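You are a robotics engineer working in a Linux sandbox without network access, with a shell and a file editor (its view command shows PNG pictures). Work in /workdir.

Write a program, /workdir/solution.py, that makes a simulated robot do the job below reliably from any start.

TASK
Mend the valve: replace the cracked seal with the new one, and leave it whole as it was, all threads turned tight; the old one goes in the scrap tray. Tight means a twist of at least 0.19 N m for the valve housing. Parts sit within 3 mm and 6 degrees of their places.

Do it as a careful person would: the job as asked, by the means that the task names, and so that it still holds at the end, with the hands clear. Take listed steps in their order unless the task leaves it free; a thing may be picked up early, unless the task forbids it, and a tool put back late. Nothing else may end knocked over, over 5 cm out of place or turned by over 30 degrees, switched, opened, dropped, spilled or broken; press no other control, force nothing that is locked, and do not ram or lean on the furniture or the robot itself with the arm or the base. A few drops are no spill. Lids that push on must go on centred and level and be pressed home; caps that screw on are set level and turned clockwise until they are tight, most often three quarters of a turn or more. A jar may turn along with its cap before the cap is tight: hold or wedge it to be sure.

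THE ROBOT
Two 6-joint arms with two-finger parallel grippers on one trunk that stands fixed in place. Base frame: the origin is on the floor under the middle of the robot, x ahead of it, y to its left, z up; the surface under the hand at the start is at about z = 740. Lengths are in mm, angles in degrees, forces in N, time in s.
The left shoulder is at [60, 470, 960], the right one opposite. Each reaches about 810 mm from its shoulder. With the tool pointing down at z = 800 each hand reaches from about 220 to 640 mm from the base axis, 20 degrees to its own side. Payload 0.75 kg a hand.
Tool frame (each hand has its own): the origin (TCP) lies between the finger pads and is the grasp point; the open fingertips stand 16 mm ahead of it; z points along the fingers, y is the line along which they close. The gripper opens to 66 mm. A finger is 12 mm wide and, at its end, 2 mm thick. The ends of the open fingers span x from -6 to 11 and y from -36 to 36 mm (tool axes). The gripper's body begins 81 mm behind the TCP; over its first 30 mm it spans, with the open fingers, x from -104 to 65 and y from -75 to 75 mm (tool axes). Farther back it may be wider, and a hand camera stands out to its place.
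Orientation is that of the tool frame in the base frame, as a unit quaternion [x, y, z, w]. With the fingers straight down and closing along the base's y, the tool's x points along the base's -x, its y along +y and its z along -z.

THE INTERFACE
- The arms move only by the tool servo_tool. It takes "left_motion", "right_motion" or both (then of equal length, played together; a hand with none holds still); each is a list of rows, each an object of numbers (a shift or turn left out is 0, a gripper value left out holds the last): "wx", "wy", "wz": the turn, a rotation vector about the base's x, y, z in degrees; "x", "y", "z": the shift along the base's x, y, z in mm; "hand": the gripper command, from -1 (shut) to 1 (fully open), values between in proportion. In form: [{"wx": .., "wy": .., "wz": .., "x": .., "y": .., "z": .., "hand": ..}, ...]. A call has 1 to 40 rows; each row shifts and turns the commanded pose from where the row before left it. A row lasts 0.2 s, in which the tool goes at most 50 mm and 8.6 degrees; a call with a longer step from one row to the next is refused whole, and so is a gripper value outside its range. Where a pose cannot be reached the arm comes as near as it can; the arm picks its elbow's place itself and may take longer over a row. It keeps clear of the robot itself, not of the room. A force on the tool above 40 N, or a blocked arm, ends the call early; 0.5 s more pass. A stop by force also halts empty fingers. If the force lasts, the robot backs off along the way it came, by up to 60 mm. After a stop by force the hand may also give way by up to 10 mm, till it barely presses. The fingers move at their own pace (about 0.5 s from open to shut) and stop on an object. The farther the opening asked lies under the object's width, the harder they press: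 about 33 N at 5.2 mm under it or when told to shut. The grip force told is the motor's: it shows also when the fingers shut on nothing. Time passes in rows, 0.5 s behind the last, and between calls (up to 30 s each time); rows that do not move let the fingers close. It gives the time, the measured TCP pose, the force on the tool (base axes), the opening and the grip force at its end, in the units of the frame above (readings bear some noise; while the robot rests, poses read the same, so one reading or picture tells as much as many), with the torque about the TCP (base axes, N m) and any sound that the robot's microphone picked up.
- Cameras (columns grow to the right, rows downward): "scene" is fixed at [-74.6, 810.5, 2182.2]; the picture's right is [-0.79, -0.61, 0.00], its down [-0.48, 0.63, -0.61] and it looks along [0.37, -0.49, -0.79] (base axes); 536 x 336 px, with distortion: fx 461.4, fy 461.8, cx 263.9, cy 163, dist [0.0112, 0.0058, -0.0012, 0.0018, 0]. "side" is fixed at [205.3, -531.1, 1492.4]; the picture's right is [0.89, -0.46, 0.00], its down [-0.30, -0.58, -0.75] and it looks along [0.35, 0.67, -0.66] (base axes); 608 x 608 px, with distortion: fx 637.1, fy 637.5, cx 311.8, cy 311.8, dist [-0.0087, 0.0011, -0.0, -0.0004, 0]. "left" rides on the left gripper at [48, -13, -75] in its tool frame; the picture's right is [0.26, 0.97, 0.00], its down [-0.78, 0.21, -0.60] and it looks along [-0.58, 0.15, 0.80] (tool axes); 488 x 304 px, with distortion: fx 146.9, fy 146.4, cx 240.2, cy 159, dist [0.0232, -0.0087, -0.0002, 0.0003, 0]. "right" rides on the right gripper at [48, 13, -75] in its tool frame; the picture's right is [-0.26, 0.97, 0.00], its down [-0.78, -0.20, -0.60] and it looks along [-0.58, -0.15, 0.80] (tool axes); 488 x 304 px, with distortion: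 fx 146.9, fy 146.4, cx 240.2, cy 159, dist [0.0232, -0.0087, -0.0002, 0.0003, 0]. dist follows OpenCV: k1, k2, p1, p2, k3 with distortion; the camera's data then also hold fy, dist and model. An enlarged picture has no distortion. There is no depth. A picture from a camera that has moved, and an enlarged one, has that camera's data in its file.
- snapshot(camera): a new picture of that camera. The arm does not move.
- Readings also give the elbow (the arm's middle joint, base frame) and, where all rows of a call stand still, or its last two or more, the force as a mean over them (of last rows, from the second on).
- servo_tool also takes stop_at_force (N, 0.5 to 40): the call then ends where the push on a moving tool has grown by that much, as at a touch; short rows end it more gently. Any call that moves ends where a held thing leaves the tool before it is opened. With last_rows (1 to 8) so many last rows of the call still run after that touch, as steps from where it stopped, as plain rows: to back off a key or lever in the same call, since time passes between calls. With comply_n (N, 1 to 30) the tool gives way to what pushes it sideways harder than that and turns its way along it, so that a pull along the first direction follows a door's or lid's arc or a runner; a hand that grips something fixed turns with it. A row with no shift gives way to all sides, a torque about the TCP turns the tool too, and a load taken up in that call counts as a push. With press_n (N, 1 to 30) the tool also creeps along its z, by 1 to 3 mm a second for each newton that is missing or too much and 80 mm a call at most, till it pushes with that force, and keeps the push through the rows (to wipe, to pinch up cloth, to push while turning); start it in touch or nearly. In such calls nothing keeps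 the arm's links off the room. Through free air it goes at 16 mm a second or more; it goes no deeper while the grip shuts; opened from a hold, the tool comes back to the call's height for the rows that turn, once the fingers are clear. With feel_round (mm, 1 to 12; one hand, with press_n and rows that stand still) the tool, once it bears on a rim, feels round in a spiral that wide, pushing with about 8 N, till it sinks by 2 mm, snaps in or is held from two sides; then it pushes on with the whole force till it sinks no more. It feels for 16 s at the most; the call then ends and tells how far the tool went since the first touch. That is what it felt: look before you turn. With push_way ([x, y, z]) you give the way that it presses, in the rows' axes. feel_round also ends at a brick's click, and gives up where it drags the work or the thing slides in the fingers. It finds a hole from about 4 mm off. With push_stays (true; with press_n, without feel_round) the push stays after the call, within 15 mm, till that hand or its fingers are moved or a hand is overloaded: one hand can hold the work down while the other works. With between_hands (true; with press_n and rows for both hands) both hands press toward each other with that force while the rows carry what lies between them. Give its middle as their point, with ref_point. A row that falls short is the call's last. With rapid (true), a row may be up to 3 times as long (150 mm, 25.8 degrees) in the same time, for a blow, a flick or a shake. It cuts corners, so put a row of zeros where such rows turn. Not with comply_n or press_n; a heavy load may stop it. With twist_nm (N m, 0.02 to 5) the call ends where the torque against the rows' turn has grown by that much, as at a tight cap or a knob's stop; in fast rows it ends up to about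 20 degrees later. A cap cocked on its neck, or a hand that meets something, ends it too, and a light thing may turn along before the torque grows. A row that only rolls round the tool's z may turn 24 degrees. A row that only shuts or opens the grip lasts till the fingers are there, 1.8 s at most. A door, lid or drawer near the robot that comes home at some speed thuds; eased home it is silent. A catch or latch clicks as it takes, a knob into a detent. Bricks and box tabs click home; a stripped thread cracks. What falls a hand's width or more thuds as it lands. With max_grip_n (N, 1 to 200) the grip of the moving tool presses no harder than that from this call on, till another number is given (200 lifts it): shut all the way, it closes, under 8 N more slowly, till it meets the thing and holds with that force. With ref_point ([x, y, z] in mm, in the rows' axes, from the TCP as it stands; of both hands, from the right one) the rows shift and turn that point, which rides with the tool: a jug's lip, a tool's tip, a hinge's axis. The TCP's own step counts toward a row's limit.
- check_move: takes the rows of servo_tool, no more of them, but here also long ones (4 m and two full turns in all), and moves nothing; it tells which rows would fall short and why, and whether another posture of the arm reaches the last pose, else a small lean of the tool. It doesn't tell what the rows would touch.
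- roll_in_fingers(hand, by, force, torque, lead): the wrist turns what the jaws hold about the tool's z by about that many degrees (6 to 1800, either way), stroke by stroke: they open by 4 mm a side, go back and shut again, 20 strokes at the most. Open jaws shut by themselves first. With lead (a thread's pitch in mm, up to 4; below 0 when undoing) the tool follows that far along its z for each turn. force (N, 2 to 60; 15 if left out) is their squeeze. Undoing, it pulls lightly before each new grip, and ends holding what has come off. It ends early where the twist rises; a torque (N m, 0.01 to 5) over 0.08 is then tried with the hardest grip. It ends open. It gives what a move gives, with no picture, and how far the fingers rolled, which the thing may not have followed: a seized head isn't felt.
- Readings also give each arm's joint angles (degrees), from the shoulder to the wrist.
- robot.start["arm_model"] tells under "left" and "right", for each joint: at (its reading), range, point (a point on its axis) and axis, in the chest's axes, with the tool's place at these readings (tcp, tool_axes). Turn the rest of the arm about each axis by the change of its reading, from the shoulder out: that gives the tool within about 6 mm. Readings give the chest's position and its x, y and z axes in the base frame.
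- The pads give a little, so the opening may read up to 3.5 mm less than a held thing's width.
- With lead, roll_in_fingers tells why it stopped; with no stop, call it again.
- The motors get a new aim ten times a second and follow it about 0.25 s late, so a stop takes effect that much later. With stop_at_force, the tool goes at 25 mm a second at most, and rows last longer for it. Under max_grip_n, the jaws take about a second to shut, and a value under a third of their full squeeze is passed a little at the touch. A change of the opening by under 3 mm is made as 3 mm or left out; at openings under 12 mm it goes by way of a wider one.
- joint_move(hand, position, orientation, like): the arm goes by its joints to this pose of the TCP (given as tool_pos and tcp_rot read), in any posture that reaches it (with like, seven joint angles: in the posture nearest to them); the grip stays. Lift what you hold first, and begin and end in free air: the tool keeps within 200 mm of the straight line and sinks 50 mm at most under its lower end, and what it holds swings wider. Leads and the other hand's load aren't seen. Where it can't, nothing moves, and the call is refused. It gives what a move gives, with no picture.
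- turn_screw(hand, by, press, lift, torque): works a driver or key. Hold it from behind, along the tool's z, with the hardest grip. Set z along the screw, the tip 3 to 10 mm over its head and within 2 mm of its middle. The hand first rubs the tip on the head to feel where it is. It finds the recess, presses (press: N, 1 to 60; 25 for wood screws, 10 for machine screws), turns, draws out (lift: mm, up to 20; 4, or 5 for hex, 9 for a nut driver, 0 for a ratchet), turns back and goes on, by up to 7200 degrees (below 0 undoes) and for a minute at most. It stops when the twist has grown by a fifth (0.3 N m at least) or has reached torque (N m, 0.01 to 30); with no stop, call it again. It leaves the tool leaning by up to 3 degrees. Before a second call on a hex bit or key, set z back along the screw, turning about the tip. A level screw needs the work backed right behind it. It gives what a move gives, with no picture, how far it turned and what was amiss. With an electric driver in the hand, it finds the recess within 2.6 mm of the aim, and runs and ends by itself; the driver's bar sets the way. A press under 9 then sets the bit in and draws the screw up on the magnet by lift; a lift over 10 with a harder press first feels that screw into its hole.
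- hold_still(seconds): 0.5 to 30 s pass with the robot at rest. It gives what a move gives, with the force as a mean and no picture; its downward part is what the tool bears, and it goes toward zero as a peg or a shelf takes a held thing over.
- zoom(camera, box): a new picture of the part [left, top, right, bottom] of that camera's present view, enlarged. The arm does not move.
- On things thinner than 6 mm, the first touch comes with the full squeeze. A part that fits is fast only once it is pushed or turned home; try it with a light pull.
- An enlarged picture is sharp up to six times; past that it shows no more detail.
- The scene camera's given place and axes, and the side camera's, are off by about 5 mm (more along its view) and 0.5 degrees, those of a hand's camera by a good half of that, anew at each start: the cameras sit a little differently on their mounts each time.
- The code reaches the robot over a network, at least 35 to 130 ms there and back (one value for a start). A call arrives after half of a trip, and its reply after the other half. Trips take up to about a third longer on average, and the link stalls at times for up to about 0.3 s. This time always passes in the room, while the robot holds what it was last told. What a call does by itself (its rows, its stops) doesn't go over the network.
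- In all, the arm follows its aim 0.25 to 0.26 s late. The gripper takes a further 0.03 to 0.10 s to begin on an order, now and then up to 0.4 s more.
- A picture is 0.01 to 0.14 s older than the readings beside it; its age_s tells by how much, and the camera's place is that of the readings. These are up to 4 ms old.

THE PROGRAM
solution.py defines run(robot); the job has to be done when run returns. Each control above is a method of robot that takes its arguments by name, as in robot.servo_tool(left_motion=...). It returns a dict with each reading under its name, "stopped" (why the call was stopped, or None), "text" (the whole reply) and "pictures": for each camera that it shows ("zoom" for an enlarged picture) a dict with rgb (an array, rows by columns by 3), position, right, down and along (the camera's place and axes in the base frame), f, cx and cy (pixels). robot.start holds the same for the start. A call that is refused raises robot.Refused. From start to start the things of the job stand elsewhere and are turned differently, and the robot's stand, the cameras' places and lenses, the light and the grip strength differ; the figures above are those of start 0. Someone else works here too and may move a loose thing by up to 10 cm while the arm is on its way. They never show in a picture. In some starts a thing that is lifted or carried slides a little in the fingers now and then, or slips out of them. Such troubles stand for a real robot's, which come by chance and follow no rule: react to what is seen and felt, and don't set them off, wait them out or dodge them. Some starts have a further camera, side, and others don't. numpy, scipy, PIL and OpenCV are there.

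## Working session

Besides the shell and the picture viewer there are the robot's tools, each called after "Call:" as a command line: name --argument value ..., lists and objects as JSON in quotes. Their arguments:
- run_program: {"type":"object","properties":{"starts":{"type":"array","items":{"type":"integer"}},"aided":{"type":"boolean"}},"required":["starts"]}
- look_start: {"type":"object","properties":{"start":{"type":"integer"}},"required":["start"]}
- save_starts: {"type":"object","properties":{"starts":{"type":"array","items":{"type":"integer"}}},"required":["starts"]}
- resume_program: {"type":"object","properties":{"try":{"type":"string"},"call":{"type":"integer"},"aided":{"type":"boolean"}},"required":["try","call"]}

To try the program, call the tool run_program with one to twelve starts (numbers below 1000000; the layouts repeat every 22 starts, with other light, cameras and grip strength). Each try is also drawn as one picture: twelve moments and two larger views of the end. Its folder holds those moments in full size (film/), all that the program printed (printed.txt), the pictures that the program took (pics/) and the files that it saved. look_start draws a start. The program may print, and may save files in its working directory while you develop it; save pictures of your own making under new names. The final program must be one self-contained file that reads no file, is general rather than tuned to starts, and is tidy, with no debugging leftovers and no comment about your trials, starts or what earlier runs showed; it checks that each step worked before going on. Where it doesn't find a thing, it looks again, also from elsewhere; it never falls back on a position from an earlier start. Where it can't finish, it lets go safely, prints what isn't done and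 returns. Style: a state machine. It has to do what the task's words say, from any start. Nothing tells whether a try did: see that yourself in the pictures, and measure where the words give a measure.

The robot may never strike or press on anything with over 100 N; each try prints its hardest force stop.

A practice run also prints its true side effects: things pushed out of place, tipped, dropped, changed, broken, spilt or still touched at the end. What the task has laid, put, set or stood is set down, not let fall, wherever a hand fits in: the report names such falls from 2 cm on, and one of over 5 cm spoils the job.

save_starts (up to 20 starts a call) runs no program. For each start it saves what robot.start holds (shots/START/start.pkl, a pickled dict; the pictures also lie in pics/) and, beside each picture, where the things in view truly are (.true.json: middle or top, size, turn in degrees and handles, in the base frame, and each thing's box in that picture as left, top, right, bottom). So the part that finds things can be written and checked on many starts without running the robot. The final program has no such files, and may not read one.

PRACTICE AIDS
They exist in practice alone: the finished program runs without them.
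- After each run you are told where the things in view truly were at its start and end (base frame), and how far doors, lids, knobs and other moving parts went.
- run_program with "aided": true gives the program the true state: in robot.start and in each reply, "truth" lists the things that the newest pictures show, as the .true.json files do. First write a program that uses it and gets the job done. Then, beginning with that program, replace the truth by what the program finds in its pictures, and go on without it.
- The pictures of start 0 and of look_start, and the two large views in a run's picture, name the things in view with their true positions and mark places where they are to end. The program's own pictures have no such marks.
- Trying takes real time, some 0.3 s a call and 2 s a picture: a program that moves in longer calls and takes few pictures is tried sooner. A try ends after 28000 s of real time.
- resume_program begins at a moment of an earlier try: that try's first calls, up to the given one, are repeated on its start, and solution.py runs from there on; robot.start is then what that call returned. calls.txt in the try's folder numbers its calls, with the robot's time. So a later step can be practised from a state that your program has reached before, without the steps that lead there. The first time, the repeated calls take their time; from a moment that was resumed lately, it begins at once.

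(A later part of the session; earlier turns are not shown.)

Call:
run_program --starts '[0,13]' --aided true

```text
start 0: the program ran to its end; ended at 157 s after 122 calls; force stops 0; side effects: none; picture: runs/007_start0/film.png
truly, at the start (base frame, mm): valve piston middle [570.0, 260.0, 822.0], turned -90.0 degrees; new seal middle [489.0, 21.0, 762.0], turned -112.0 degrees; backing collar middle [570.0, 260.0, 799.0], turned -90.0 degrees; valve housing middle [570.0, 260.0, 804.0], turned -90.0 degrees; housing lid middle [570.0, 260.0, 845.0], turned -90.0 degrees; overflow funnel middle [570.0, 260.0, 884.0], turned -90.0 degrees; scrap top [570.0, -230.0, 744.0], turned -90.0 degrees; seal stand middle [489.0, 21.0, 753.0], turned -112.0 degrees; scrap tray middle [570.0, -230.0, 752.0], turned -90.0 degrees
truly, at the end (base frame, mm): valve piston middle [570.0, 260.0, 822.0], turned -90.0 degrees; new seal middle [489.0, 21.0, 762.0], turned -112.0 degrees; backing collar middle [570.0, 260.0, 799.0], turned -90.0 degrees; valve housing middle [570.0, 260.0, 804.0], turned -90.0 degrees; housing lid middle [570.0, 260.0, 845.0], turned -90.0 degrees; overflow funnel middle [570.0, 260.0, 884.0], turned -90.0 degrees; scrap top [570.0, -230.0, 744.0], turned -90.0 degrees; seal stand middle [489.0, 21.0, 753.0], turned -112.0 degrees; leaflet middle [824.0, 149.0, 873.0], turned -87.0 degrees; scrap tray middle [570.0, -230.0, 752.0], turned -90.0 degrees
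 -0.46  0.07  0.01] | [ 0.49 -0.02  0.2  -0.12 -0.14] | [ 3.8  -1.57  5.96 -0.5  -1.11]
13 [ 1.43  0.04  8.82 -0.49 -1.27] | [ 0.53 -0.2   5.72 -0.14 -0.44] | [-0.8  -0.57 -2.52 -0.05  0.19] | [-0.24  0.26 -3.62  0.32  0.4 ] | [ 0.81 -0.06  1.86  0.08  0.07]
14 [-0.04  0.43 -3.13  0.19  0.36] | [-0.22 -0.64 -1.43 -0.02 -0.12] | [ 0.58 -1.11  4.95 -0.33 -0.4 ] | [-2.8   0.44 -7.39  0.17  0.77] | [ 3.05 -0.98  5.39 -0.38 -0.97]
15 [-0.06  1.59  1.43 -0.03 -0.17] | [-0.2   0.44  2.08  0.06 -0.29] | [ 0.55 -0.63  3.13 -0.24 -0.44] | [ 2.13 -0.81  1.38 -0.12 -0.34] | [-0.77  0.73 -0.14  0.19  0.33]
band [-0.06 -1.01 -4.   -0.09  1.44 -0.12  0.04  1.46 -2.25  0.04  1.71  0.1 ]
  see share 0.93 n 274 corr [ 0.15 -0.14  0.06 -0.02  0.01 -0.01]
-10 [ 3.94 -1.07  5.45 -0.15 -0.73 -0.08] [ 0.17  1.22 -1.31  0.12  0.25  0.23]
-20 [-2.36 -0.73 -0.49 -0.18  0.11 -0.01] [ 0.11  1.43 -1.02 -0.12  0.56  0.26]
-30 [-1.12 -0.48 -0.55 -0.15  0.15 -0.04] [-0.01  1.39 -1.05 -0.39  0.55  0.38]
-40 [-0.11  0.43 -0.35  0.19  0.16 -0.16] [-0.02  1.25 -0.86 -0.17  0.32  0.41]
-50 [ 0.62 -0.1  -0.28  0.01  0.27  0.03] [ 0.04  1.   -0.47 -0.14 -0.02  0.44]
-60 [-0.37 -0.29  0.48 -0.06 -0.02 -0.02] [ 0.15  1.2  -0.69 -0.28  0.11  0.46]
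-70 [-1.13 -0.16 -0.87 -0.06  0.02  0.07] [-0.04  1.23 -0.98 -0.33  0.36  0.39]
-80 [-0.03 -0.47  0.72 -0.1  -0.18  0.26] [-0.07  1.4  -1.05 -0.37  0.47 -0.05]
-90 [ 0.86  0.34 -0.44  0.17 -0.18  0.09] [-0.09  1.25 -0.94 -0.08  0.56 -0.26]
-80 [ 2.61  0.    0.99  0.1  -0.2   0.06] [-0.05 -1.11 -1.38  0.07  0.74 -0.31]
-70 [ 2.18 -0.23  0.82 -0.22 -0.4  -0.39] [ 0.25 -1.04 -0.79 -0.09  1.07  0.27]
-60 [-0.38 -0.07  0.53 -0.    0.26  0.12] [ 0.24 -1.08 -1.36 -0.26  0.61  0.36]
-50 [ 0.17 -0.61  0.44 -0.03 -0.1   0.  ] [ 0.15 -1.02 -1.41 -0.22  0.76  0.03]
-40 [-0.17 -0.24  0.24 -0.01 -0.1  -0.19] [-0.11 -0.94 -1.52 -0.2   0.86  0.19]
-30 [ 0.18  0.5  -0.3   0.04  0.13  0.16] [-0.02 -1.08 -1.36 -0.06  0.67  0.28]
-20 [ 0.44  0.21 -0.22 -0.07  0.09  0.21] [ 0.33 -1.17 -1.25 -0.16  0.63  0.07]
-10 [-0.15 -0.42 -0.39 -0.07 -0.25  0.01] [ 0.24 -0.99 -1.59 -0.22  1.08  0.03]
0 [-0.17 -0.32 -0.06  0.03  0.07  0.03] [-0.09 -1.08 -1.44 -0.21  0.86 -0.04]
-90 [ 1.3   0.22 -0.13 -0.14 -0.51 -0.15] [-0.01  1.39 -1.07 -0.2   0.51  0.18]
0 [-0.92 -2.05  0.9   0.25  0.34  0.06] [-0.09 -1.14 -1.2  -0.08  0.67 -0.16]
-90 [ 0.98 -0.64 -1.01 -0.19 -0.27 -0.02] [-0.02  1.15 -0.75 -0.19  0.31  0.23]
0 [-1.87  0.91  0.71  0.07  0.24  0.14] [ 0.01 -0.92 -1.61 -0.23  0.95 -0.11]

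start 13: the program ran to its end; ended at 143 s after 122 calls; force stops 0; side effects: none; picture: runs/007_start13/film.png
truly, at the start (base frame, mm): valve piston middle [470.0, 310.0, 822.0], turned -90.0 degrees; new seal middle [475.0, 83.0, 762.0], turned -67.0 degrees; valve housing middle [470.0, 310.0, 804.0], turned -90.0 degrees; housing lid middle [470.0, 310.0, 845.0], turned -90.0 degrees; overflow funnel middle [470.0, 310.0, 884.0], turned -90.0 degrees; scrap top [470.0, -180.0, 744.0], turned -90.0 degrees; scrap tray middle [470.0, -180.0, 752.0], turned -90.0 degrees
truly, at the end (base frame, mm): valve piston middle [470.0, 310.0, 822.0], turned -90.0 degrees; new seal middle [475.0, 83.0, 762.0], turned -67.0 degrees; valve housing middle [470.0, 310.0, 804.0], turned -90.0 degrees; housing lid middle [470.0, 310.0, 845.0], turned -90.0 degrees; overflow funnel middle [470.0, 310.0, 884.0], turned -90.0 degrees; scrap top [470.0, -180.0, 744.0], turned -90.0 degrees; seal stand middle [475.0, 83.0, 753.0], turned -67.0 degrees; scrap tray middle [470.0, -180.0, 752.0], turned -90.0 degrees; leaflet middle [744.0, 166.0, 873.0], turned -88.0 degrees
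  0.06  0.1   0.01] | [ 0.52 -0.29 -0.04 -0.16 -0.17] | [ 0.68 -0.16  0.58 -0.09  0.11]
13 [-0.27  0.55 -0.85  0.21 -0.05] | [-0.    0.73 -0.74  0.1  -0.05] | [ 0.18 -0.12 -0.07  0.02 -0.1 ] | [ 0.25 -0.2   0.01  0.01 -0.11] | [ 0.41 -0.22  0.13  0.01 -0.12]
14 [-0.41 -0.28  1.17 -0.33  0.31] | [-0.89  0.28 -1.73  0.02  0.21] | [-0.15 -0.21 -0.5  -0.02  0.01] | [ 0.06 -0.33  0.42 -0.08 -0.04] | [-0.15  0.2   0.12 -0.02 -0.01]
15 [ 0.47 -0.27  1.5  -0.02 -0.23] | [ 0.4   0.07  1.03  0.   -0.15] | [ 0.29  0.35 -0.46  0.08  0.01] | [-0.26 -0.23 -0.31  0.08 -0.03] | [-0.93 -0.15  0.65  0.11  0.13]
band [-0.22 -1.78 -0.77 -0.11  0.33 -0.3   0.06  0.26 -0.28  0.13  0.44 -0.01]
  see share 0.93 n 272 corr [-0.13  0.05 -0.12 -0.01  0.01 -0.02]
-10 [ 0.85  0.13  1.4  -0.14 -0.15 -0.27] [ 0.19  0.68 -0.25 -0.42  0.14  0.84]
-20 [ 0.56 -0.09  0.5  -0.11  0.02  0.34] [ 0.24  0.62 -0.14 -0.53  0.05  0.54]
-30 [ 0.16  0.39  0.1   0.26 -0.21 -0.48] [ 0.08  0.71 -0.27 -0.09  0.22 -0.05]
-40 [-0.16  0.58 -0.35 -0.11  0.03  0.37] [-0.08  0.69 -0.34 -0.1   0.27  0.49]
-50 [-0.44  0.74  0.04 -0.    0.3   0.31] [ 0.28  0.62 -0.21 -0.32 -0.07 -0.15]
-60 [-0.01  0.55 -0.49 -0.14  0.01 -0.37] [ 0.42  0.6  -0.32 -0.48  0.16  0.57]
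-70 [ 0.6   0.07  0.63 -0.1   0.02 -0.54] [ 0.46  0.63 -0.15 -0.56 -0.04  1.26]
-80 [-0.76 -0.52 -0.25 -0.13 -0.16  0.03] [ 0.36  0.77 -0.49 -0.65  0.35  1.03]
-90 [ 0.06  1.24 -1.08  0.38 -0.08  0.45] [-0.16  0.57 -0.47 -0.01  0.44  0.07]
-80 [-0.99  0.5  -1.07  0.02  0.2   0.5 ] [-0.08 -1.26 -1.05 -0.11  0.74 -0.03]
-70 [-0.33 -0.93  0.43 -0.18  0.04 -0.09] [ 0.33 -1.15 -1.03 -0.45  0.67  0.31]
-60 [ 0.36  0.21  0.61 -0.12 -0.15  0.62] [ 0.01 -1.02 -1.08 -0.48  0.77  0.6 ]
-50 [-0.22 -0.5  -0.15  0.17 -0.   -0.06] [ 0.14 -1.1  -1.05 -0.22  0.73 -0.06]
-40 [-0.13 -0.61 -0.11  0.16  0.11 -0.26] [-0.23 -1.2  -0.94  0.07  0.58 -0.02]
-30 [ 0.35 -0.12 -0.07 -0.07 -0.19 -0.05] [-0.16 -1.11 -1.06 -0.    0.86  0.06]
-20 [-0.25  0.52  0.17 -0.02  0.02  0.68] [-0.08 -1.05 -1.09 -0.02  0.76  0.16]
-10 [ 0.26 -0.53 -0.01 -0.04  0.22  0.31] [ 0.19 -1.27 -0.83 -0.13  0.51 -0.2 ]
0 [ 0.2  -0.01  1.03  0.04 -0.18 -0.33] [ 0.13 -1.03 -0.9  -0.19  0.57  0.1 ]
-90 [ 0.26  0.44 -0.1  -0.04  0.26  0.07] [-0.    0.53 -0.22 -0.38 -0.06  0.56]
0 [ 0.2   0.53 -0.29 -0.05 -0.42  0.12] [ 0.25 -0.97 -1.08 -0.26  0.89  0.39]
-90 [ 0.55  0.74  0.02  0.12 -0.07  0.29] [ 0.02  0.71 -0.48 -0.07  0.41 -0.  ]
0 [-0.5  -0.44 -1.11 -0.15  0.18  0.02] [ 0.27 -1.2  -1.02 -0.22  0.81  0.16]
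```

```bash
cd /workdir; cat runs/007_start0/printed.txt; head -28 runs/007_start13/printed.txt
```

```text
True [ 1.82 -2.   -1.45  0.05 -0.05 -0.31]
  see share 0.90 n 262 corr [ 0.73 -2.83  0.07  0.24 -2.65  1.01]
 t 3.1 tips [515.87 256.04 952.11] tilt [ 0.37 -1.72] yaw 0.9 lead [-0.07  1.07 -1.93 -0.01  0.95  0.17] F [-17.8, 8.4, -5.1] M [-0.06, -0.33, 0.02] w 66.0 0.1 None []
  see share 0.90 n 289 corr [-1.05  0.2  -0.35  0.25 -0.12 -0.12]
 t 6.2 tips [480.62 350.02 870.5 ] tilt [-0.3   0.23] yaw -40.1 lead [ 0.18 -1.29 -0.16 -0.95 -0.34  0.35] F [15.9, -5.0, -1.2] M [0.05, 0.39, 0.02] w 66.0 0.0 None []
  see share 0.90 n 304 corr [-0.69 -0.97  0.17  0.06 -0.31 -0.1 ]
 t 10.5 tips [488.51 210.5  897.61] tilt [  8.54 -13.91] yaw 29.8 lead [-0.18  0.82 -1.63  0.59  0.71 -0.17] F [-13.5, 10.0, -2.0] M [-0.32, -0.23, -0.06] w 66.0 0.0 None []
  see share 0.93 n 270 corr [-0.03  0.28 -0.22  0.01  0.01 -0.03]
 t 13.0 tips [568.77 257.42 927.38] tilt [-0.7   0.02] yaw -0.1 lead [-0.28  1.36 -2.9   0.34  1.8  -0.41] F [-26.0, 9.3, -6.3] M [-0.05, -0.35, 0.09] w 66.0 0.1 None []
0 [ 0.01  1.76 -0.56 -0.02 -0.22] | [-0.72 -0.47 -0.33 -0.42  0.26] | [-0.    0.39 -0.4   0.09  0.06] | [ 0.   -0.03 -0.38 -0.12 -0.06] | [-0.18  0.14 -0.    0.    0.16]
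1 [ 0.09  0.64 -0.49 -0.01  0.13] | [-0.28 -0.56 -0.93  0.34 -0.08] | [ 0.05  0.59  1.08  0.19 -0.21] | [ 0.14 -0.01  0.28 -0.12 -0.13] | [ 0.31  0.43  0.2  -0.13 -0.11]
2 [0.45 1.03 0.49 0.1  0.06] | [-1.03  0.35  1.16 -0.12  0.43] | [-1.05 -0.06  1.61  0.19  0.24] | [ 0.97  1.67 -2.47 -0.25 -0.15] | [ 0.5   1.18  3.79 -0.24 -0.19]
3 [ 0.42 -0.84  3.38 -0.03 -0.16] | [-0.8  -0.51 -3.02  0.19  0.3 ] | [ 1.1  -1.1  10.84 -0.17 -0.55] | [-0.83  0.72 -9.02  0.12  0.24] | [ 0.36 -0.54  2.38  0.   -0.03]
band [-0.13 -1.03 -3.39 -0.06  0.49 -0.08  0.15  1.52 -0.83  0.07  2.04  0.3 ]
  see share 0.94 n 271 corr [-0.09  0.01  0.    0.    0.03 -0.03]
4 [-1.1  -1.68 -5.84  0.08  0.61] | [-5.17  1.51 -2.13  0.46  1.34] | [ 5.8  -1.95  6.9  -0.55 -1.37] | [-5.66  2.81 -6.89  0.45  1.25] | [ 3.92 -2.39  6.59 -0.16 -0.85]
5 [-3.48  2.14 -6.91  0.68  1.05] | [ 5.52 -2.92  6.31 -0.63 -1.25] | [-4.77  1.95 -5.81  0.29  0.78] | [ 4.63 -2.11  6.69 -0.56 -1.19] | [-5.53  2.79 -7.63  0.62  1.33]
6 [ 3.93 -1.37  4.64 -0.37 -0.9 ] | [-4.36  1.84 -5.9   0.35  1.05] | [ 5.25 -2.37  8.73 -0.64 -1.35] | [-3.47  1.25 -7.43  0.22  0.77] | [ 5.17 -2.21  5.55 -0.59 -1.13]
7 [-3.84  2.43 -4.03  0.42  0.66] | [ 4.57 -1.79  6.86 -0.49 -0.84] | [-6.27  2.66 -7.63  0.7   1.35] | [ 5.99 -2.24  8.68 -0.54 -1.54] | [-5.43  2.67 -7.02  0.53  1.35]
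band [-0.14 -1.23 -3.41 -0.02  1.06 -0.06  0.06  0.85 -0.85  0.07  0.93  0.16]
  see share 0.90 n 255 corr [ 0.41  0.17 -0.22 -0.01  0.04  0.03]
8 [ 3.31 -0.58  6.81 -0.39 -1.38] | [-4.54  2.45 -8.47  0.62  1.31] | [ 3.78 -0.97  4.1  -0.44 -1.03] | [-3.32  0.95 -6.09  0.37  0.87] | [ 3.7  -1.63  7.93 -0.65 -1.22]
9 [-3.    0.97 -6.92  0.21  0.97] | [ 4.09 -2.05  7.92 -0.69 -1.23] | [-4.3   1.26 -3.47  0.51  1.15] | [ 4.35 -2.02  2.02 -0.38 -1.29] | [-3.14  1.57 -6.8   0.48  0.92]
10 [ 5.59 -2.86  9.98 -0.72 -1.74] | [-3.1   1.45 -1.84  0.28  0.89] | [ 3.01 -1.01  6.14 -0.37 -0.9 ] | [-3.89  2.06 -8.95  0.57  1.17] | [ 3.04 -1.62  9.62 -0.55 -0.95]
11 [-3.25  2.53 -5.01  0.31  0.87] | [ 3.87 -0.23  5.18 -0.27 -1.23] | [-2.2   0.96 -2.74  0.3   0.39] | [ 2.9  -1.69  8.5  -0.46 -1.12] | [-3.17  0.24 -5.11  0.13  0.86]
band [-0.08 -0.02 -4.74 -0.18  1.68 -0.06  0.06  1.48 -2.47  0.11  1.81  0.1 ]
  see share 0.94 n 260 corr [-0.02 -0.04  0.22  0.01 -0.04 -0.01]
12 [-0.19  1.46 -7.88  0.45  1.  ] | [-0.93 -0.55 -2.71  0.15  0.4 ] | [-0.19 -0.58 -0.46  0.07  0.01] | [ 0.49 -0.02  0.2  -0.12 -0.14] | [ 3.8  -1.57  5.96 -0.5  -1.11]
13 [ 1.43  0.04  8.82 -0.49 -1.27] | [ 0.53 -0.2   5.72 -0.14 -0.44] | [-0.8  -0.57 -2.52 -0.05  0.19] | [-0.24  0.26 -3.62  0.32  0.4 ] | [ 0.81 -0.06  1.86  0.08  0.07]
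14 [-0.04  0.43 -3.13  0.19  0.36] | [-0.22 -0.64 -1.43 -0.02 -0.12] | [ 0.58 -1.11  4.95 -0.33 -0.4 ] | [-2.8   0.44 -7.39  0.17  0.77] | [ 3.05 -0.98  5.39 -0.38 -0.97]
15 [-0.06  1.59  1.43 -0.03 -0.17] | [-0.2   0.44  2.08  0.06 -0.29] | [ 0.55 -0.63  3.13 -0.24 -0.44] | [ 2.13 -0.81  1.38 -0.12 -0.34] | [-0.77  0.73 -0.14  0.19  0.33]
band [-0.06 -1.01 -4.   -0.09  1.44 -0.12  0.04  1.46 -2.25  0.04  1.71  0.1 ]
  see share 0.93 n 274 corr [ 0.15 -0.14  0.06 -0.02  0.01 -0.01]
-10 [ 3.94 -1.07  5.45 -0.15 -0.73 -0.08] [ 0.17  1.22 -1.31  0.12  0.25  0.23]
-20 [-2.36 -0.73 -0.49 -0.18  0.11 -0.01] [ 0.11  1.43 -1.02 -0.12  0.56  0.26]
-30 [-1.12 -0.48 -0.55 -0.15  0.15 -0.04] [-0.01  1.39 -1.05 -0.39  0.55  0.38]
-40 [-0.11  0.43 -0.35  0.19  0.16 -0.16] [-0.02  1.25 -0.86 -0.17  0.32  0.41]
-50 [ 0.62 -0.1  -0.28  0.01  0.27  0.03] [ 0.04  1.   -0.47 -0.14 -0.02  0.44]
-60 [-0.37 -0.29  0.48 -0.06 -0.02 -0.02] [ 0.15  1.2  -0.69 -0.28  0.11  0.46]
-70 [-1.13 -0.16 -0.87 -0.06  0.02  0.07] [-0.04  1.23 -0.98 -0.33  0.36  0.39]
-80 [-0.03 -0.47  0.72 -0.1  -0.18  0.26] [-0.07  1.4  -1.05 -0.37  0.47 -0.05]
-90 [ 0.86  0.34 -0.44  0.17 -0.18  0.09] [-0.09  1.25 -0.94 -0.08  0.56 -0.26]
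-80 [ 2.61  0.    0.99  0.1  -0.2   0.06] [-0.05 -1.11 -1.38  0.07  0.74 -0.31]
-70 [ 2.18 -0.23  0.82 -0.22 -0.4  -0.39] [ 0.25 -1.04 -0.79 -0.09  1.07  0.27]
-60 [-0.38 -0.07  0.53 -0.    0.26  0.12] [ 0.24 -1.08 -1.36 -0.26  0.61  0.36]
-50 [ 0.17 -0.61  0.44 -0.03 -0.1   0.  ] [ 0.15 -1.02 -1.41 -0.22  0.76  0.03]
-40 [-0.17 -0.24  0.24 -0.01 -0.1  -0.19] [-0.11 -0.94 -1.52 -0.2   0.86  0.19]
-30 [ 0.18  0.5  -0.3   0.04  0.13  0.16] [-0.02 -1.08 -1.36 -0.06  0.67  0.28]
-20 [ 0.44  0.21 -0.22 -0.07  0.09  0.21] [ 0.33 -1.17 -1.25 -0.16  0.63  0.07]
-10 [-0.15 -0.42 -0.39 -0.07 -0.25  0.01] [ 0.24 -0.99 -1.59 -0.22  1.08  0.03]
0 [-0.17 -0.32 -0.06  0.03  0.07  0.03] [-0.09 -1.08 -1.44 -0.21  0.86 -0.04]
-90 [ 1.3   0.22 -0.13 -0.14 -0.51 -0.15] [-0.01  1.39 -1.07 -0.2   0.51  0.18]
0 [-0.92 -2.05  0.9   0.25  0.34  0.06] [-0.09 -1.14 -1.2  -0.08  0.67 -0.16]
-90 [ 0.98 -0.64 -1.01 -0.19 -0.27 -0.02] [-0.02  1.15 -0.75 -0.19  0.31  0.23]
0 [-1.87  0.91  0.71  0.07  0.24  0.14] [ 0.01 -0.92 -1.61 -0.23  0.95 -0.11]
True [ 0.48  0.41 -0.44 -0.16 -0.17 -0.33]
  see share 0.92 n 262 corr [-1.15  1.85  1.22 -1.47  2.02 -0.33]
 t 2.8 tips [416.18 311.93 955.17] tilt [-1.25  3.13] yaw -0.5 lead [-0.17  0.41 -0.68  0.01 -0.35 -0.02] F [-10.9, 4.0, -1.4] M [0.15, 0.31, 0.04] w 66.1 0.1 None []
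  see share 0.89 n 291 corr [ 0.2  -0.26 -1.24 -0.56 -0.16  0.12]
 t 6.1 tips [379.88 399.35 871.11] tilt [-1.03 -0.14] yaw -39.9 lead [ 0.06 -1.05  0.06 -0.84 -0.67  0.44] F [13.1, -4.5, -1.9] M [0.04, 0.37, 0.09] w 66.1 0.1 None []
  see share 0.91 n 304 corr [-0.65 -0.96  0.24 -0.05 -0.23 -0.08]
 t 10.5 tips [388.84 259.95 896.43] tilt [  8.23 -13.57] yaw 29.8 lead [-0.1   0.44 -0.92  0.42  0.24 -0.16] F [-8.6, 8.1, -1.0] M [-0.32, -0.17, -0.11] w 66.1 0.0 None []
  see share 0.93 n 264 corr [ 0.33 -0.12  0.48  0.04  0.05  0.01]
 t 13.1 tips [469.6  309.45 927.96] tilt [-0.44 -0.1 ] yaw 0.2 lead [-0.19  0.75 -1.58  0.05  1.06 -0.38] F [-12.6, 4.2, -3.2] M [-0.06, -0.32, -0.03] w 66.1 0.0 None []
0 [ 0.43  0.67 -1.77 -0.07  0.1 ] | [1.05 0.72 0.68 0.04 0.06] | [ 0.57 -0.57  0.96  0.09  0.04] | [ 0.96 -0.93  0.84 -0.3  -0.14] | [-0.23  0.05  0.24 -0.14 -0.03]
1 [-0.15  0.74 -0.98  0.38  0.06] | [ 0.96 -0.65  0.19  0.06 -0.29] | [ 0.29  0.09  0.42 -0.04 -0.04] | [-0.08 -0.32  0.31 -0.03 -0.04] | [-0.21  0.8  -0.53 -0.04 -0.01]
2 [-0.2   0.63 -0.7   0.06  0.13] | [ 1.76 -0.21  1.35 -0.03 -0.25] | [ 0.49 -0.93  0.06 -0.22 -0.15] | [-0.55 -0.5  -0.   -0.14 -0.03] | [-0.88  0.14 -1.57  0.07  0.23]
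3 [-0.08  0.35 -0.87  0.22  0.11] | [-0.29  0.2  -0.62  0.2   0.1 ] | [ 0.36 -0.25  0.53 -0.29 -0.15] | [ 0.4  -0.02  0.42 -0.01 -0.25] | [-1.35  0.82 -1.09  0.29  0.48]
band [-0.13 -1.59 -1.07 -0.14  0.48 -0.07  0.16  0.45 -0.46  0.02  0.69  0.13]
  see share 0.94 n 272 corr [ 0.02  0.05 -0.1   0.04 -0.    0.  ]
4 [-0.14 -0.5   1.63 -0.05  0.03] | [-0.25 -0.2   0.03 -0.1  -0.15] | [-0.16  0.28 -1.44 -0.02  0.14] | [ 0.38  0.03  0.34  0.03 -0.07] | [-0.38 -0.75  1.04 -0.07 -0.11]
5 [ 0.25 -0.26  0.26 -0.14 -0.13] | [-0.4  -0.13 -1.25 -0.03  0.16] | [ 0.12  0.09  0.46  0.09 -0.05] | [-0.73  0.51 -0.17  0.12  0.05] | [-0.35  0.43 -1.    0.22  0.31]
6 [-0.76 -0.82 -0.42 -0.05  0.35] | [ 0.52 -0.8   1.3  -0.17 -0.16] | [ 0.42  0.87 -0.17  0.12 -0.23] | [-0.39  0.61 -1.22  0.28  0.02] | [-0.55 -0.95  0.06 -0.11  0.02]
7 [-0.67  0.1  -0.05 -0.19 -0.06] | [ 0.32  0.3  -0.35  0.19 -0.02] | [-0.71 -0.55  0.06 -0.    0.25] | [ 0.67 -0.33  0.48 -0.18 -0.28] | [ 0.8   0.19  0.48 -0.11 -0.18]
band [-0.19 -1.51 -1.19 -0.13  0.33 -0.02  0.12  0.52 -0.51 -0.02  0.87  0.12]
  see share 0.91 n 258 corr [ 0.08  0.02 -0.14 -0.04  0.01  0.02]
8 [-0.6   0.43 -0.08 -0.09  0.1 ] | [ 0.07 -0.07 -0.8  -0.    0.31] | [ 0.62 -0.54 -0.91  0.09  0.08] | [ 0.17 -0.29 -0.65  0.1   0.06] | [ 0.07 -0.28 -0.65  0.09  0.02]
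9 [-0.15 -0.26  0.52 -0.24  0.06] | [-0.51 -0.24 -0.86  0.1  -0.03] | [-0.23  0.8  -0.32  0.14  0.03] | [0.34 0.28 0.16 0.18 0.  ] | [-0.27 -0.46  0.81 -0.19  0.12]
10 [ 0.23  0.44 -0.1  -0.14  0.06] | [-0.36 -0.24 -0.04 -0.14  0.08] | [ 1.53 -0.68  0.8   0.05 -0.39] | [-1.3   0.64  0.13  0.18  0.41] | [-1.37  0.72 -0.15  0.05  0.03]
11 [-0.05 -0.23  0.1  -0.19 -0.17] | [ 0.28  0.72 -0.52  0.21 -0.14] | [-0.39  0.1  -0.08  0.3   0.11] | [ 0.07 -0.39  0.24 -0.08  0.11] | [ 0.22 -0.23  0.52 -0.09  0.04]
band [-0.15 -1.68 -1.1  -0.16  0.12 -0.05  0.16  0.46 -0.27 -0.02  0.69  0.1 ]
  see share 0.95 n 251 corr [ 0.11 -0.05 -0.01  0.02  0.01 -0.01]
12 [ 0.85 -0.51 -0.55  0.11  0.07] | [-0.21  0.03 -0.03  0.09  0.01] | [-0.27  0.1   0.06  0.1   0.01] | [ 0.52 -0.29 -0.04 -0.16 -0.17] | [ 0.68 -0.16  0.58 -0.09  0.11]
```

```bash
cd /workdir && ls && cat mk.sh && cat p1_geometry.py p2_vision.py
```

```text
an1.py
an2.py
an3.py
an4.py
an5.py
an6.py
an7.py
ba.py
dev.py
exp.py
items3.pkl
items4.pkl
kin.py
mk.sh
p1_geometry.py
p2_vision.py
p3_things.py
p4_arm.py
pics
runs
shots
show_starts.py
solution.py
start0
vis.py
xlib.py
cat p[0-9]_*.py xlib.py ${1:-exp.py} > solution.py
import cv2
import numpy as np
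from scipy.spatial import ConvexHull
from scipy.spatial.transform import Rotation


# ---------------------------------------------------------------- geometry

UP = np.array([0.0, 0.0, 1.0])


def turn(vector):
    return Rotation.from_rotvec(np.asarray(vector, float), degrees=True).as_matrix()


def turn_of(matrix):
    return Rotation.from_matrix(matrix).as_rotvec(degrees=True)


def pose(place=(0, 0, 0), axes=None):
    T = np.eye(4)
    T[:3, 3] = place
    if axes is not None:
        T[:3, :3] = axes
    return T


def inv(T):
    return pose(-T[:3, :3].T @ T[:3, 3], T[:3, :3].T)


def apply(T, points):
    return np.asarray(points, float) @ T[:3, :3].T + T[:3, 3]


def unit(v):
    v = np.asarray(v, float)
    return v / np.maximum(np.linalg.norm(v, axis=-1, keepdims=True), 1e-12)


def gap(A, B):
    """The shift and turn (outer axes) that take pose B to pose A."""
    return np.r_[A[:3, 3] - B[:3, 3], turn_of(A[:3, :3] @ B[:3, :3].T)]


def nudged(T, x):
    """The pose shifted by x[:3] and turned by x[3:] about its own origin."""
    return pose(T[:3, 3] + x[:3], turn(x[3:]) @ T[:3, :3])


def raised(T, dz):
    return pose(T[:3, 3] + dz * UP, T[:3, :3])


def tilt(T):
    return np.degrees(np.arccos(np.clip(T[2, 2], -1, 1)))


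def upright(T):
    """The turn vector that stands the pose's z axis straight up."""
    return unit(np.cross(T[:3, 2], UP)) * tilt(T)


def bearing(v):
    return np.degrees(np.arctan2(v[1], v[0]))


def heading(angle):
    return np.array([np.cos(np.radians(angle)), np.sin(np.radians(angle)), 0.0])


def hand_axes(yaw, lean=0.0):
    """Fingers down, camera looking along the bearing yaw, fingertips leaning that way by lean."""
    return turn([0, 0, yaw]) @ turn([0, -lean, 0]) @ np.diag([-1.0, 1.0, -1.0])


def yaw_of(T):
    return bearing(T[:3, 1]) - 90 + 360 * (bearing(T[:3, 1]) < -90)


# ---------------------------------------------------------------- shapes

COLOURS = dict(table=(105, 130, 152), wood=(200, 155, 88), grey=(118, 120, 124), white=(215, 212, 206),
               green=(45, 150, 58), blue=(35, 100, 190), orange=(225, 110, 30), red=(210, 55, 35),
               black=(35, 35, 36), yellow=(225, 175, 30))
LOG_COLOURS = np.log(np.array(list(COLOURS.values())) + 10.0)


def rounded(corners):
    """An outline of (radius, height[, rounding]) corners as a polygon."""
    at = np.array([c[:2] for c in corners], float)
    points = []
    for i, corner in enumerate(corners):
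        size = corner[2] if len(corner) > 2 else 0
        before, after = unit(at[i - 1] - at[i]), unit(at[(i + 1) % len(at)] - at[i])
        for t in (0, 1 / 3, 2 / 3, 1) if size > 0 else (0,):
            bow = ((1 - t) ** 2 * before + t ** 2 * after) / ((1 - t) ** 2 + t ** 2 + 2 ** 0.5 * t * (1 - t))
            points.append(at[i] + max(size, 0) * bow)
    return np.array(points)


class Turned:
    """A solid turned about its z axis; its outline runs anticlockwise in the (radius, height) plane."""

    def __init__(self, colour, corners):
        self.colour = list(COLOURS).index(colour)
        self.a = rounded(corners)
        self.ab = np.roll(self.a, -1, 0) - self.a
        self.n = unit(self.ab)[:, ::-1] * [1, -1]
        self.n_before = np.roll(self.n, 1, 0)
        bend = self.n_before[:, 0] * self.n[:, 1] - self.n_before[:, 1] * self.n[:, 0]
        self.ridges = np.flatnonzero((bend > 1e-6) & (self.a[:, 0] > 0.1))
        self.middle = (self.a[:, 1].min() + self.a[:, 1].max()) / 2 * UP
        self.size = np.hypot(self.a[:, 0], self.a[:, 1] - self.middle[2]).max()

    def contour(self, eye, step):
        """Points, tangents and outward directions of the silhouette seen from eye."""
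        found = []
        for i in self.ridges:
            r, z = self.a[i]
            angle = np.linspace(0, 2 * np.pi, int(max(16, 2 * np.pi * r / step)), endpoint=False)
            out = np.stack([np.cos(angle), np.sin(angle), 0 * angle], 1)
            p = r * out + z * UP
            n1, n2 = (n[0] * out + n[1] * UP for n in (self.n_before[i], self.n[i]))
            k = ((eye - p) * n1).sum(1) * ((eye - p) * n2).sum(1) < 0
            found.append((p[k], np.cross(UP, out[k]), (n1 + n2)[k]))
        rho, phi = max(np.hypot(*eye[:2]), 1e-6), np.arctan2(eye[1], eye[0])
        for a, ab, n in zip(self.a, self.ab, self.n):
            length = np.linalg.norm(ab)
            if n[0] < 0.1 or length < 3:
                continue
            cos = (a[0] - n[1] * (eye[2] - a[1]) / n[0]) / rho
            if abs(cos) > 0.97:
                continue
            count = int(length * np.sqrt(1 - cos ** 2) * rho / np.linalg.norm(eye - a[1] * UP) / step) + 1
            u = (np.arange(count)[:, None] + 0.5) / count
            for angle in (phi + np.arccos(cos), phi - np.arccos(cos)):
                plane = np.array([[np.cos(angle), np.sin(angle), 0], UP])
                found.append(((a + u * ab) @ plane, 0 * u + ab @ plane / length, 0 * u + n @ plane))
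        return map(np.vstack, zip(*found))

    def hit(self, eye, rays):
        """How far each unit ray goes till it meets the solid."""
        far = np.full(len(rays), np.inf)
        near = (self.middle - eye) @ (self.middle - eye) - (rays @ (self.middle - eye)) ** 2 < self.size ** 2
        d = rays[near]
        nr, nz = self.n.T
        k, dz = (self.n * self.a).sum(1) - nz * eye[2], d[:, 2:] * nz
        A = nr ** 2 * (d[:, :2] ** 2).sum(1)[:, None] - dz ** 2
        B = nr ** 2 * (d[:, :2] @ eye[:2])[:, None] + k * dz
        C = nr ** 2 * (eye[:2] @ eye[:2]) - k ** 2
        with np.errstate(all="ignore"):
            root = np.sqrt(np.where(np.abs(nr) < 1e-6, 0, B * B - A * C))
            for t in ((-B - root) / A, (-B + root) / A):
                r = np.hypot(eye[0] + t * d[:, :1], eye[1] + t * d[:, 1:2]) - self.a[:, 0]
                z = eye[2] + t * d[:, 2:] - self.a[:, 1]
                u = (r * self.ab[:, 0] + z * self.ab[:, 1]) / (self.ab ** 2).sum(1)
                on = (t > 0) & (u >= 0) & (u <= 1) & (np.abs(r * nr + z * nz) < 0.01)
                far[near] = np.minimum(far[near], np.where(on, t, np.inf).min(1, initial=np.inf))
        return far


class Block:
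    """The convex solid round some points."""

    def __init__(self, colour, points):
        self.colour = list(COLOURS).index(colour)
        self.points = np.asarray(points, float)
        hull = ConvexHull(self.points)
        self.middle = self.points.mean(0)
        self.planes = np.unique(hull.equations.round(6), axis=0)
        face, side = np.nonzero(hull.neighbors > np.arange(len(hull.neighbors))[:, None])
        self.ends = self.points[np.stack([hull.simplices[face, (side + i) % 3] for i in (1, 2)])]
        self.faces = hull.equations[np.stack([face, hull.neighbors[face, side]])]

    def contour(self, eye, step):
        facing = self.faces @ np.r_[eye, 1]
        found = [np.zeros((3, 0, 3))]
        for i in np.flatnonzero(facing[0] * facing[1] < 0):
            a, b = self.ends[:, i]
            count = int(np.linalg.norm(np.cross(b - a, unit(eye - a))) / step)
            u = (np.arange(count)[:, None] + 0.5) / max(count, 1)
            found.append((a + u * (b - a), 0 * u + unit(b - a), 0 * u + self.faces[:, i, :3].sum(0)))
        return map(np.vstack, zip(*found))

    def hit(self, eye, rays):
        rate = rays @ self.planes[:, :3].T
        with np.errstate(all="ignore"):
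            t = -(self.planes @ np.r_[eye, 1]) / rate
        first, last = np.where(rate < 0, t, 0).max(1), np.where(rate > 0, t, np.inf).min(1)
        return np.where((first < last) & (first > 0), first, np.inf)


def slab(colour, half_x, half_y, corner, corners):
    """A box with rounded upright edges; corners give its side as (inset, height[, rounding])."""
    side = rounded([(-9, corners[0][1])] + [(-c[0],) + tuple(c[1:]) for c in corners] + [(-9, corners[-1][1])])
    return Block(colour, [[sx * (half_x - corner + (corner + r) * np.cos(a)),
                           sy * (half_y - corner + (corner + r) * np.sin(a)), z]
                          for r, z in side[1:-1] for sx in (1, -1) for sy in (1, -1)
                          for a in np.radians([0, 30, 60, 90])])


# ---------------------------------------------------------------- fitting shapes to pictures

class View:
    """A picture with its lens, the camera's pose as read, and a mask of what the fingers hide."""

    def __init__(self, picture):
        self.rgb = picture["rgb"]
        self.f = np.array([picture["f"], picture.get("fy", picture["f"])], float)
        self.c = np.array([picture["cx"], picture["cy"]], float)
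        self.dist = np.array(picture.get("dist", np.zeros(5)), float)
        axes = np.stack([picture["right"], picture["down"], picture["along"]], 1)
        self.read = pose(picture["position"], Rotation.from_matrix(axes).as_matrix())
        self.camera = self.read
        self.soft = cv2.GaussianBlur(self.rgb.astype(np.float32), (0, 0), 0.6)
        self.hidden = np.zeros(self.rgb.shape[:2], np.uint8)

    def project(self, points):
        """Pixels of points given in the camera's frame."""
        xy = points[..., :2] / np.maximum(points[..., 2:], 1e-3)
        x, y, r2 = xy[..., :1], xy[..., 1:], np.minimum((xy ** 2).sum(-1, keepdims=True), 4)
        k1, k2, p1, p2 = self.dist[:4]
        skew = np.concatenate([2 * p1 * x * y + p2 * (r2 + 2 * x * x), p1 * (r2 + 2 * y * y) + 2 * p2 * x * y], -1)
        return (xy * (1 + k1 * r2 + k2 * r2 * r2) + skew) * self.f + self.c

    def rays(self, uv):
        d = np.concatenate([(uv - self.c) / self.f, np.ones(uv.shape[:-1] + (1,))], -1)
        for _ in range(4 if self.dist.any() else 0):
            d[..., :2] += (uv - self.project(d)) / self.f
        return unit(d)

    def free(self, uv):
        h, w = self.hidden.shape
        u, v = np.moveaxis(np.round(np.clip(uv, -9, 9999)).astype(int), -1, 0)
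        inside = (u >= 2) & (u < w - 2) & (v >= 2) & (v < h - 2)
        return inside & (self.hidden[np.clip(v, 0, h - 1), np.clip(u, 0, w - 1)] == 0)

    def sample(self, uv):
        uv = uv.astype(np.float32)
        return cv2.remap(self.soft, uv[..., 0], uv[..., 1], cv2.INTER_LINEAR, borderMode=cv2.BORDER_REPLICATE)

    def hide(self, scene, margin):
        """Masks convex solids (shape, pose in the camera's frame), widened by margin radians."""
        mask = np.zeros_like(self.hidden)
        for shape, T in scene:
            uv = np.clip(self.project(apply(T, shape.points)), -2e4, 2e4)
            cv2.fillConvexPoly(mask, cv2.convexHull(np.round(uv).astype(np.int32)), 1)
        size = 2 * int(margin * self.f[0] + 0.5) + 1
        self.hidden |= cv2.dilate(mask, cv2.getStructuringElement(cv2.MORPH_ELLIPSE, (size, size)))


def cast(scene, rays):
    """Which of the scene's (shape, pose) each ray meets first (-1: none), and how far off."""
    far = np.stack([np.full(len(rays), 1e9)] + [s.hit(inv(T)[:3, 3], rays @ T[:3, :3]) for s, T in scene])
    return far.argmin(0) - 1, far.min(0)


def outline(view, scene, count):
    """Visible edges of the scene's first count shapes: points, pixels, normals, colour steps, owners."""
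    found = []
    for i, (shape, T) in enumerate(scene[:count]):
        eye = inv(T)[:3, 3]
        p, along, out = shape.contour(eye, 4 * np.linalg.norm(eye - shape.middle) / view.f[0])
        p, along, out = apply(T, p), along @ T[:3, :3].T, out @ T[:3, :3].T
        away = unit(np.cross(along, p))
        away *= np.sign((away * out).sum(1))[:, None]
        uv = view.project(p)
        n = unit(view.project(p + 0.05 * along) - uv)[:, ::-1] * [1, -1]
        n *= np.sign((n * (view.project(p + 0.05 * away) - uv)).sum(1))[:, None]
        k = (p[:, 2] > 10) & view.free(uv - 2 * n) & view.free(uv + 2 * n)
        found.append((p[k], uv[k], n[k], np.full(k.sum(), i)))
    p, uv, n, owner = map(np.concatenate, zip(*found))
    probes = uv[:, None] + np.array([-2.2, -0.7, 1.0, 2.5])[:, None] * n[:, None]
    who, far = (a.reshape(-1, 4) for a in cast(scene, view.rays(probes.reshape(-1, 2))))
    colour = np.array([shape.colour for shape, _ in scene] + [0])[who]
    behind = far - np.linalg.norm(p, axis=1)[:, None]
    k = ((who[:, 1] == owner) & (np.abs(behind[:, 1]) < 10) & (behind[:, 2] > -6)
         & (colour[:, 0] == colour[:, 1]) & (colour[:, 1] != colour[:, 2]) & (colour[:, 2] == colour[:, 3]))
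    return p[k], uv[k], n[k], (LOG_COLOURS[colour[:, 2]] - LOG_COLOURS[colour[:, 1]])[k], owner[k]


def unshaded(log_colour):
    return log_colour - 0.6 * log_colour.mean(-1, keepdims=True)


def find_edges(view, uv, n, step, reach):
    """How far along each normal the edge with the expected colour step lies, and whether there is one."""
    t = np.arange(-reach - 3, reach + 3.01, 0.5)
    at = uv[:, None] + t[:, None] * n[:, None]
    line = view.sample(at)
    logs, want, t = np.log(line + 10), unshaded(step), t[6:-6]
    seen = unshaded(logs[:, 9:-3] - logs[:, 3:-9])
    size = np.linalg.norm(want, axis=1, keepdims=True)
    along = (seen * want[:, None]).sum(-1) / size
    across = np.sqrt(np.maximum((seen ** 2).sum(-1) - along ** 2, 0))
    score = view.free(at[:, 6:-6]) * (along - 0.4 * across) / size
    best, rows = (score * (1 - 0.35 * (t / reach) ** 2)).argmax(1), np.arange(len(uv))
    there = (score[rows, best] > 0.2) & (best > 0) & (best < len(t) - 1)
    window = line[rows[:, None], best[:, None] + np.arange(1, 12)]
    slope = (np.diff(window, axis=1) * (window[:, 8] - window[:, 2])[:, None]).sum(-1)
    slope = np.maximum(slope - 0.35 * np.maximum(slope.max(1, keepdims=True), 0), 0)
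    return t[best] + slope @ np.arange(-2.25, 2.3, 0.5) / (slope.sum(1) + 1e-9), there


def pixel_rates(view, p, n, pivot):
    """How edges move along their normals as the body shifts and turns about pivot."""
    g = np.concatenate([n * view.f, -(n * view.f * p[:, :2] / p[:, 2:]).sum(1, keepdims=True)], 1) / p[:, 2:]
    return np.concatenate([g, np.radians(np.cross(p - pivot, g))], 1)


class Fit:
    """The pose in the camera's frame at which a body's edges lie on those of the picture.

    body is a list of (shape, pose in the body), others one of (shape, pose in the camera's frame);
    spread gives how far the guess may be off, along and about the body's own axes.
    """

    def __init__(self, view, body, guess, spread, others=(), reaches=(10, 6, 4, 3)):
        axes = np.kron(np.eye(2), guess[:3, :3])
        prior = axes @ np.diag(1 / np.asarray(spread, float) ** 2) @ axes.T
        self.T, self.info, self.share, self.count = guess, prior, 0.0, 0
        for reach in reaches:
            scene = [(shape, self.T @ place) for shape, place in body] + list(others)
            p, uv, n, step, owner = outline(view, scene, len(body))
            if len(p) < 8:
                self.share, self.count = 0.0, 0
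                break
            t, there = find_edges(view, uv, n, step, reach)
            J, x, dx = pixel_rates(view, p, n, self.T[:3, 3]), gap(self.T, guess), np.zeros(6)
            for limit in np.geomspace(1.2 * reach, max(reach / 3, 1.0), 6):
                w = there * np.maximum(1 - ((t - J @ dx) / limit) ** 2, 0) ** 2 / (limit / 2) ** 2
                self.info = (J.T * w) @ J + prior
                dx = np.linalg.solve(self.info, (J.T * w) @ t - prior @ x)
            self.T = nudged(self.T, dx)
            self.good, self.owner = there & (np.abs(t - J @ dx) < 1.2), owner
            self.share, self.count = self.good.mean(), self.good.sum()
            self.marks = uv + n * (J @ dx)[:, None]
```

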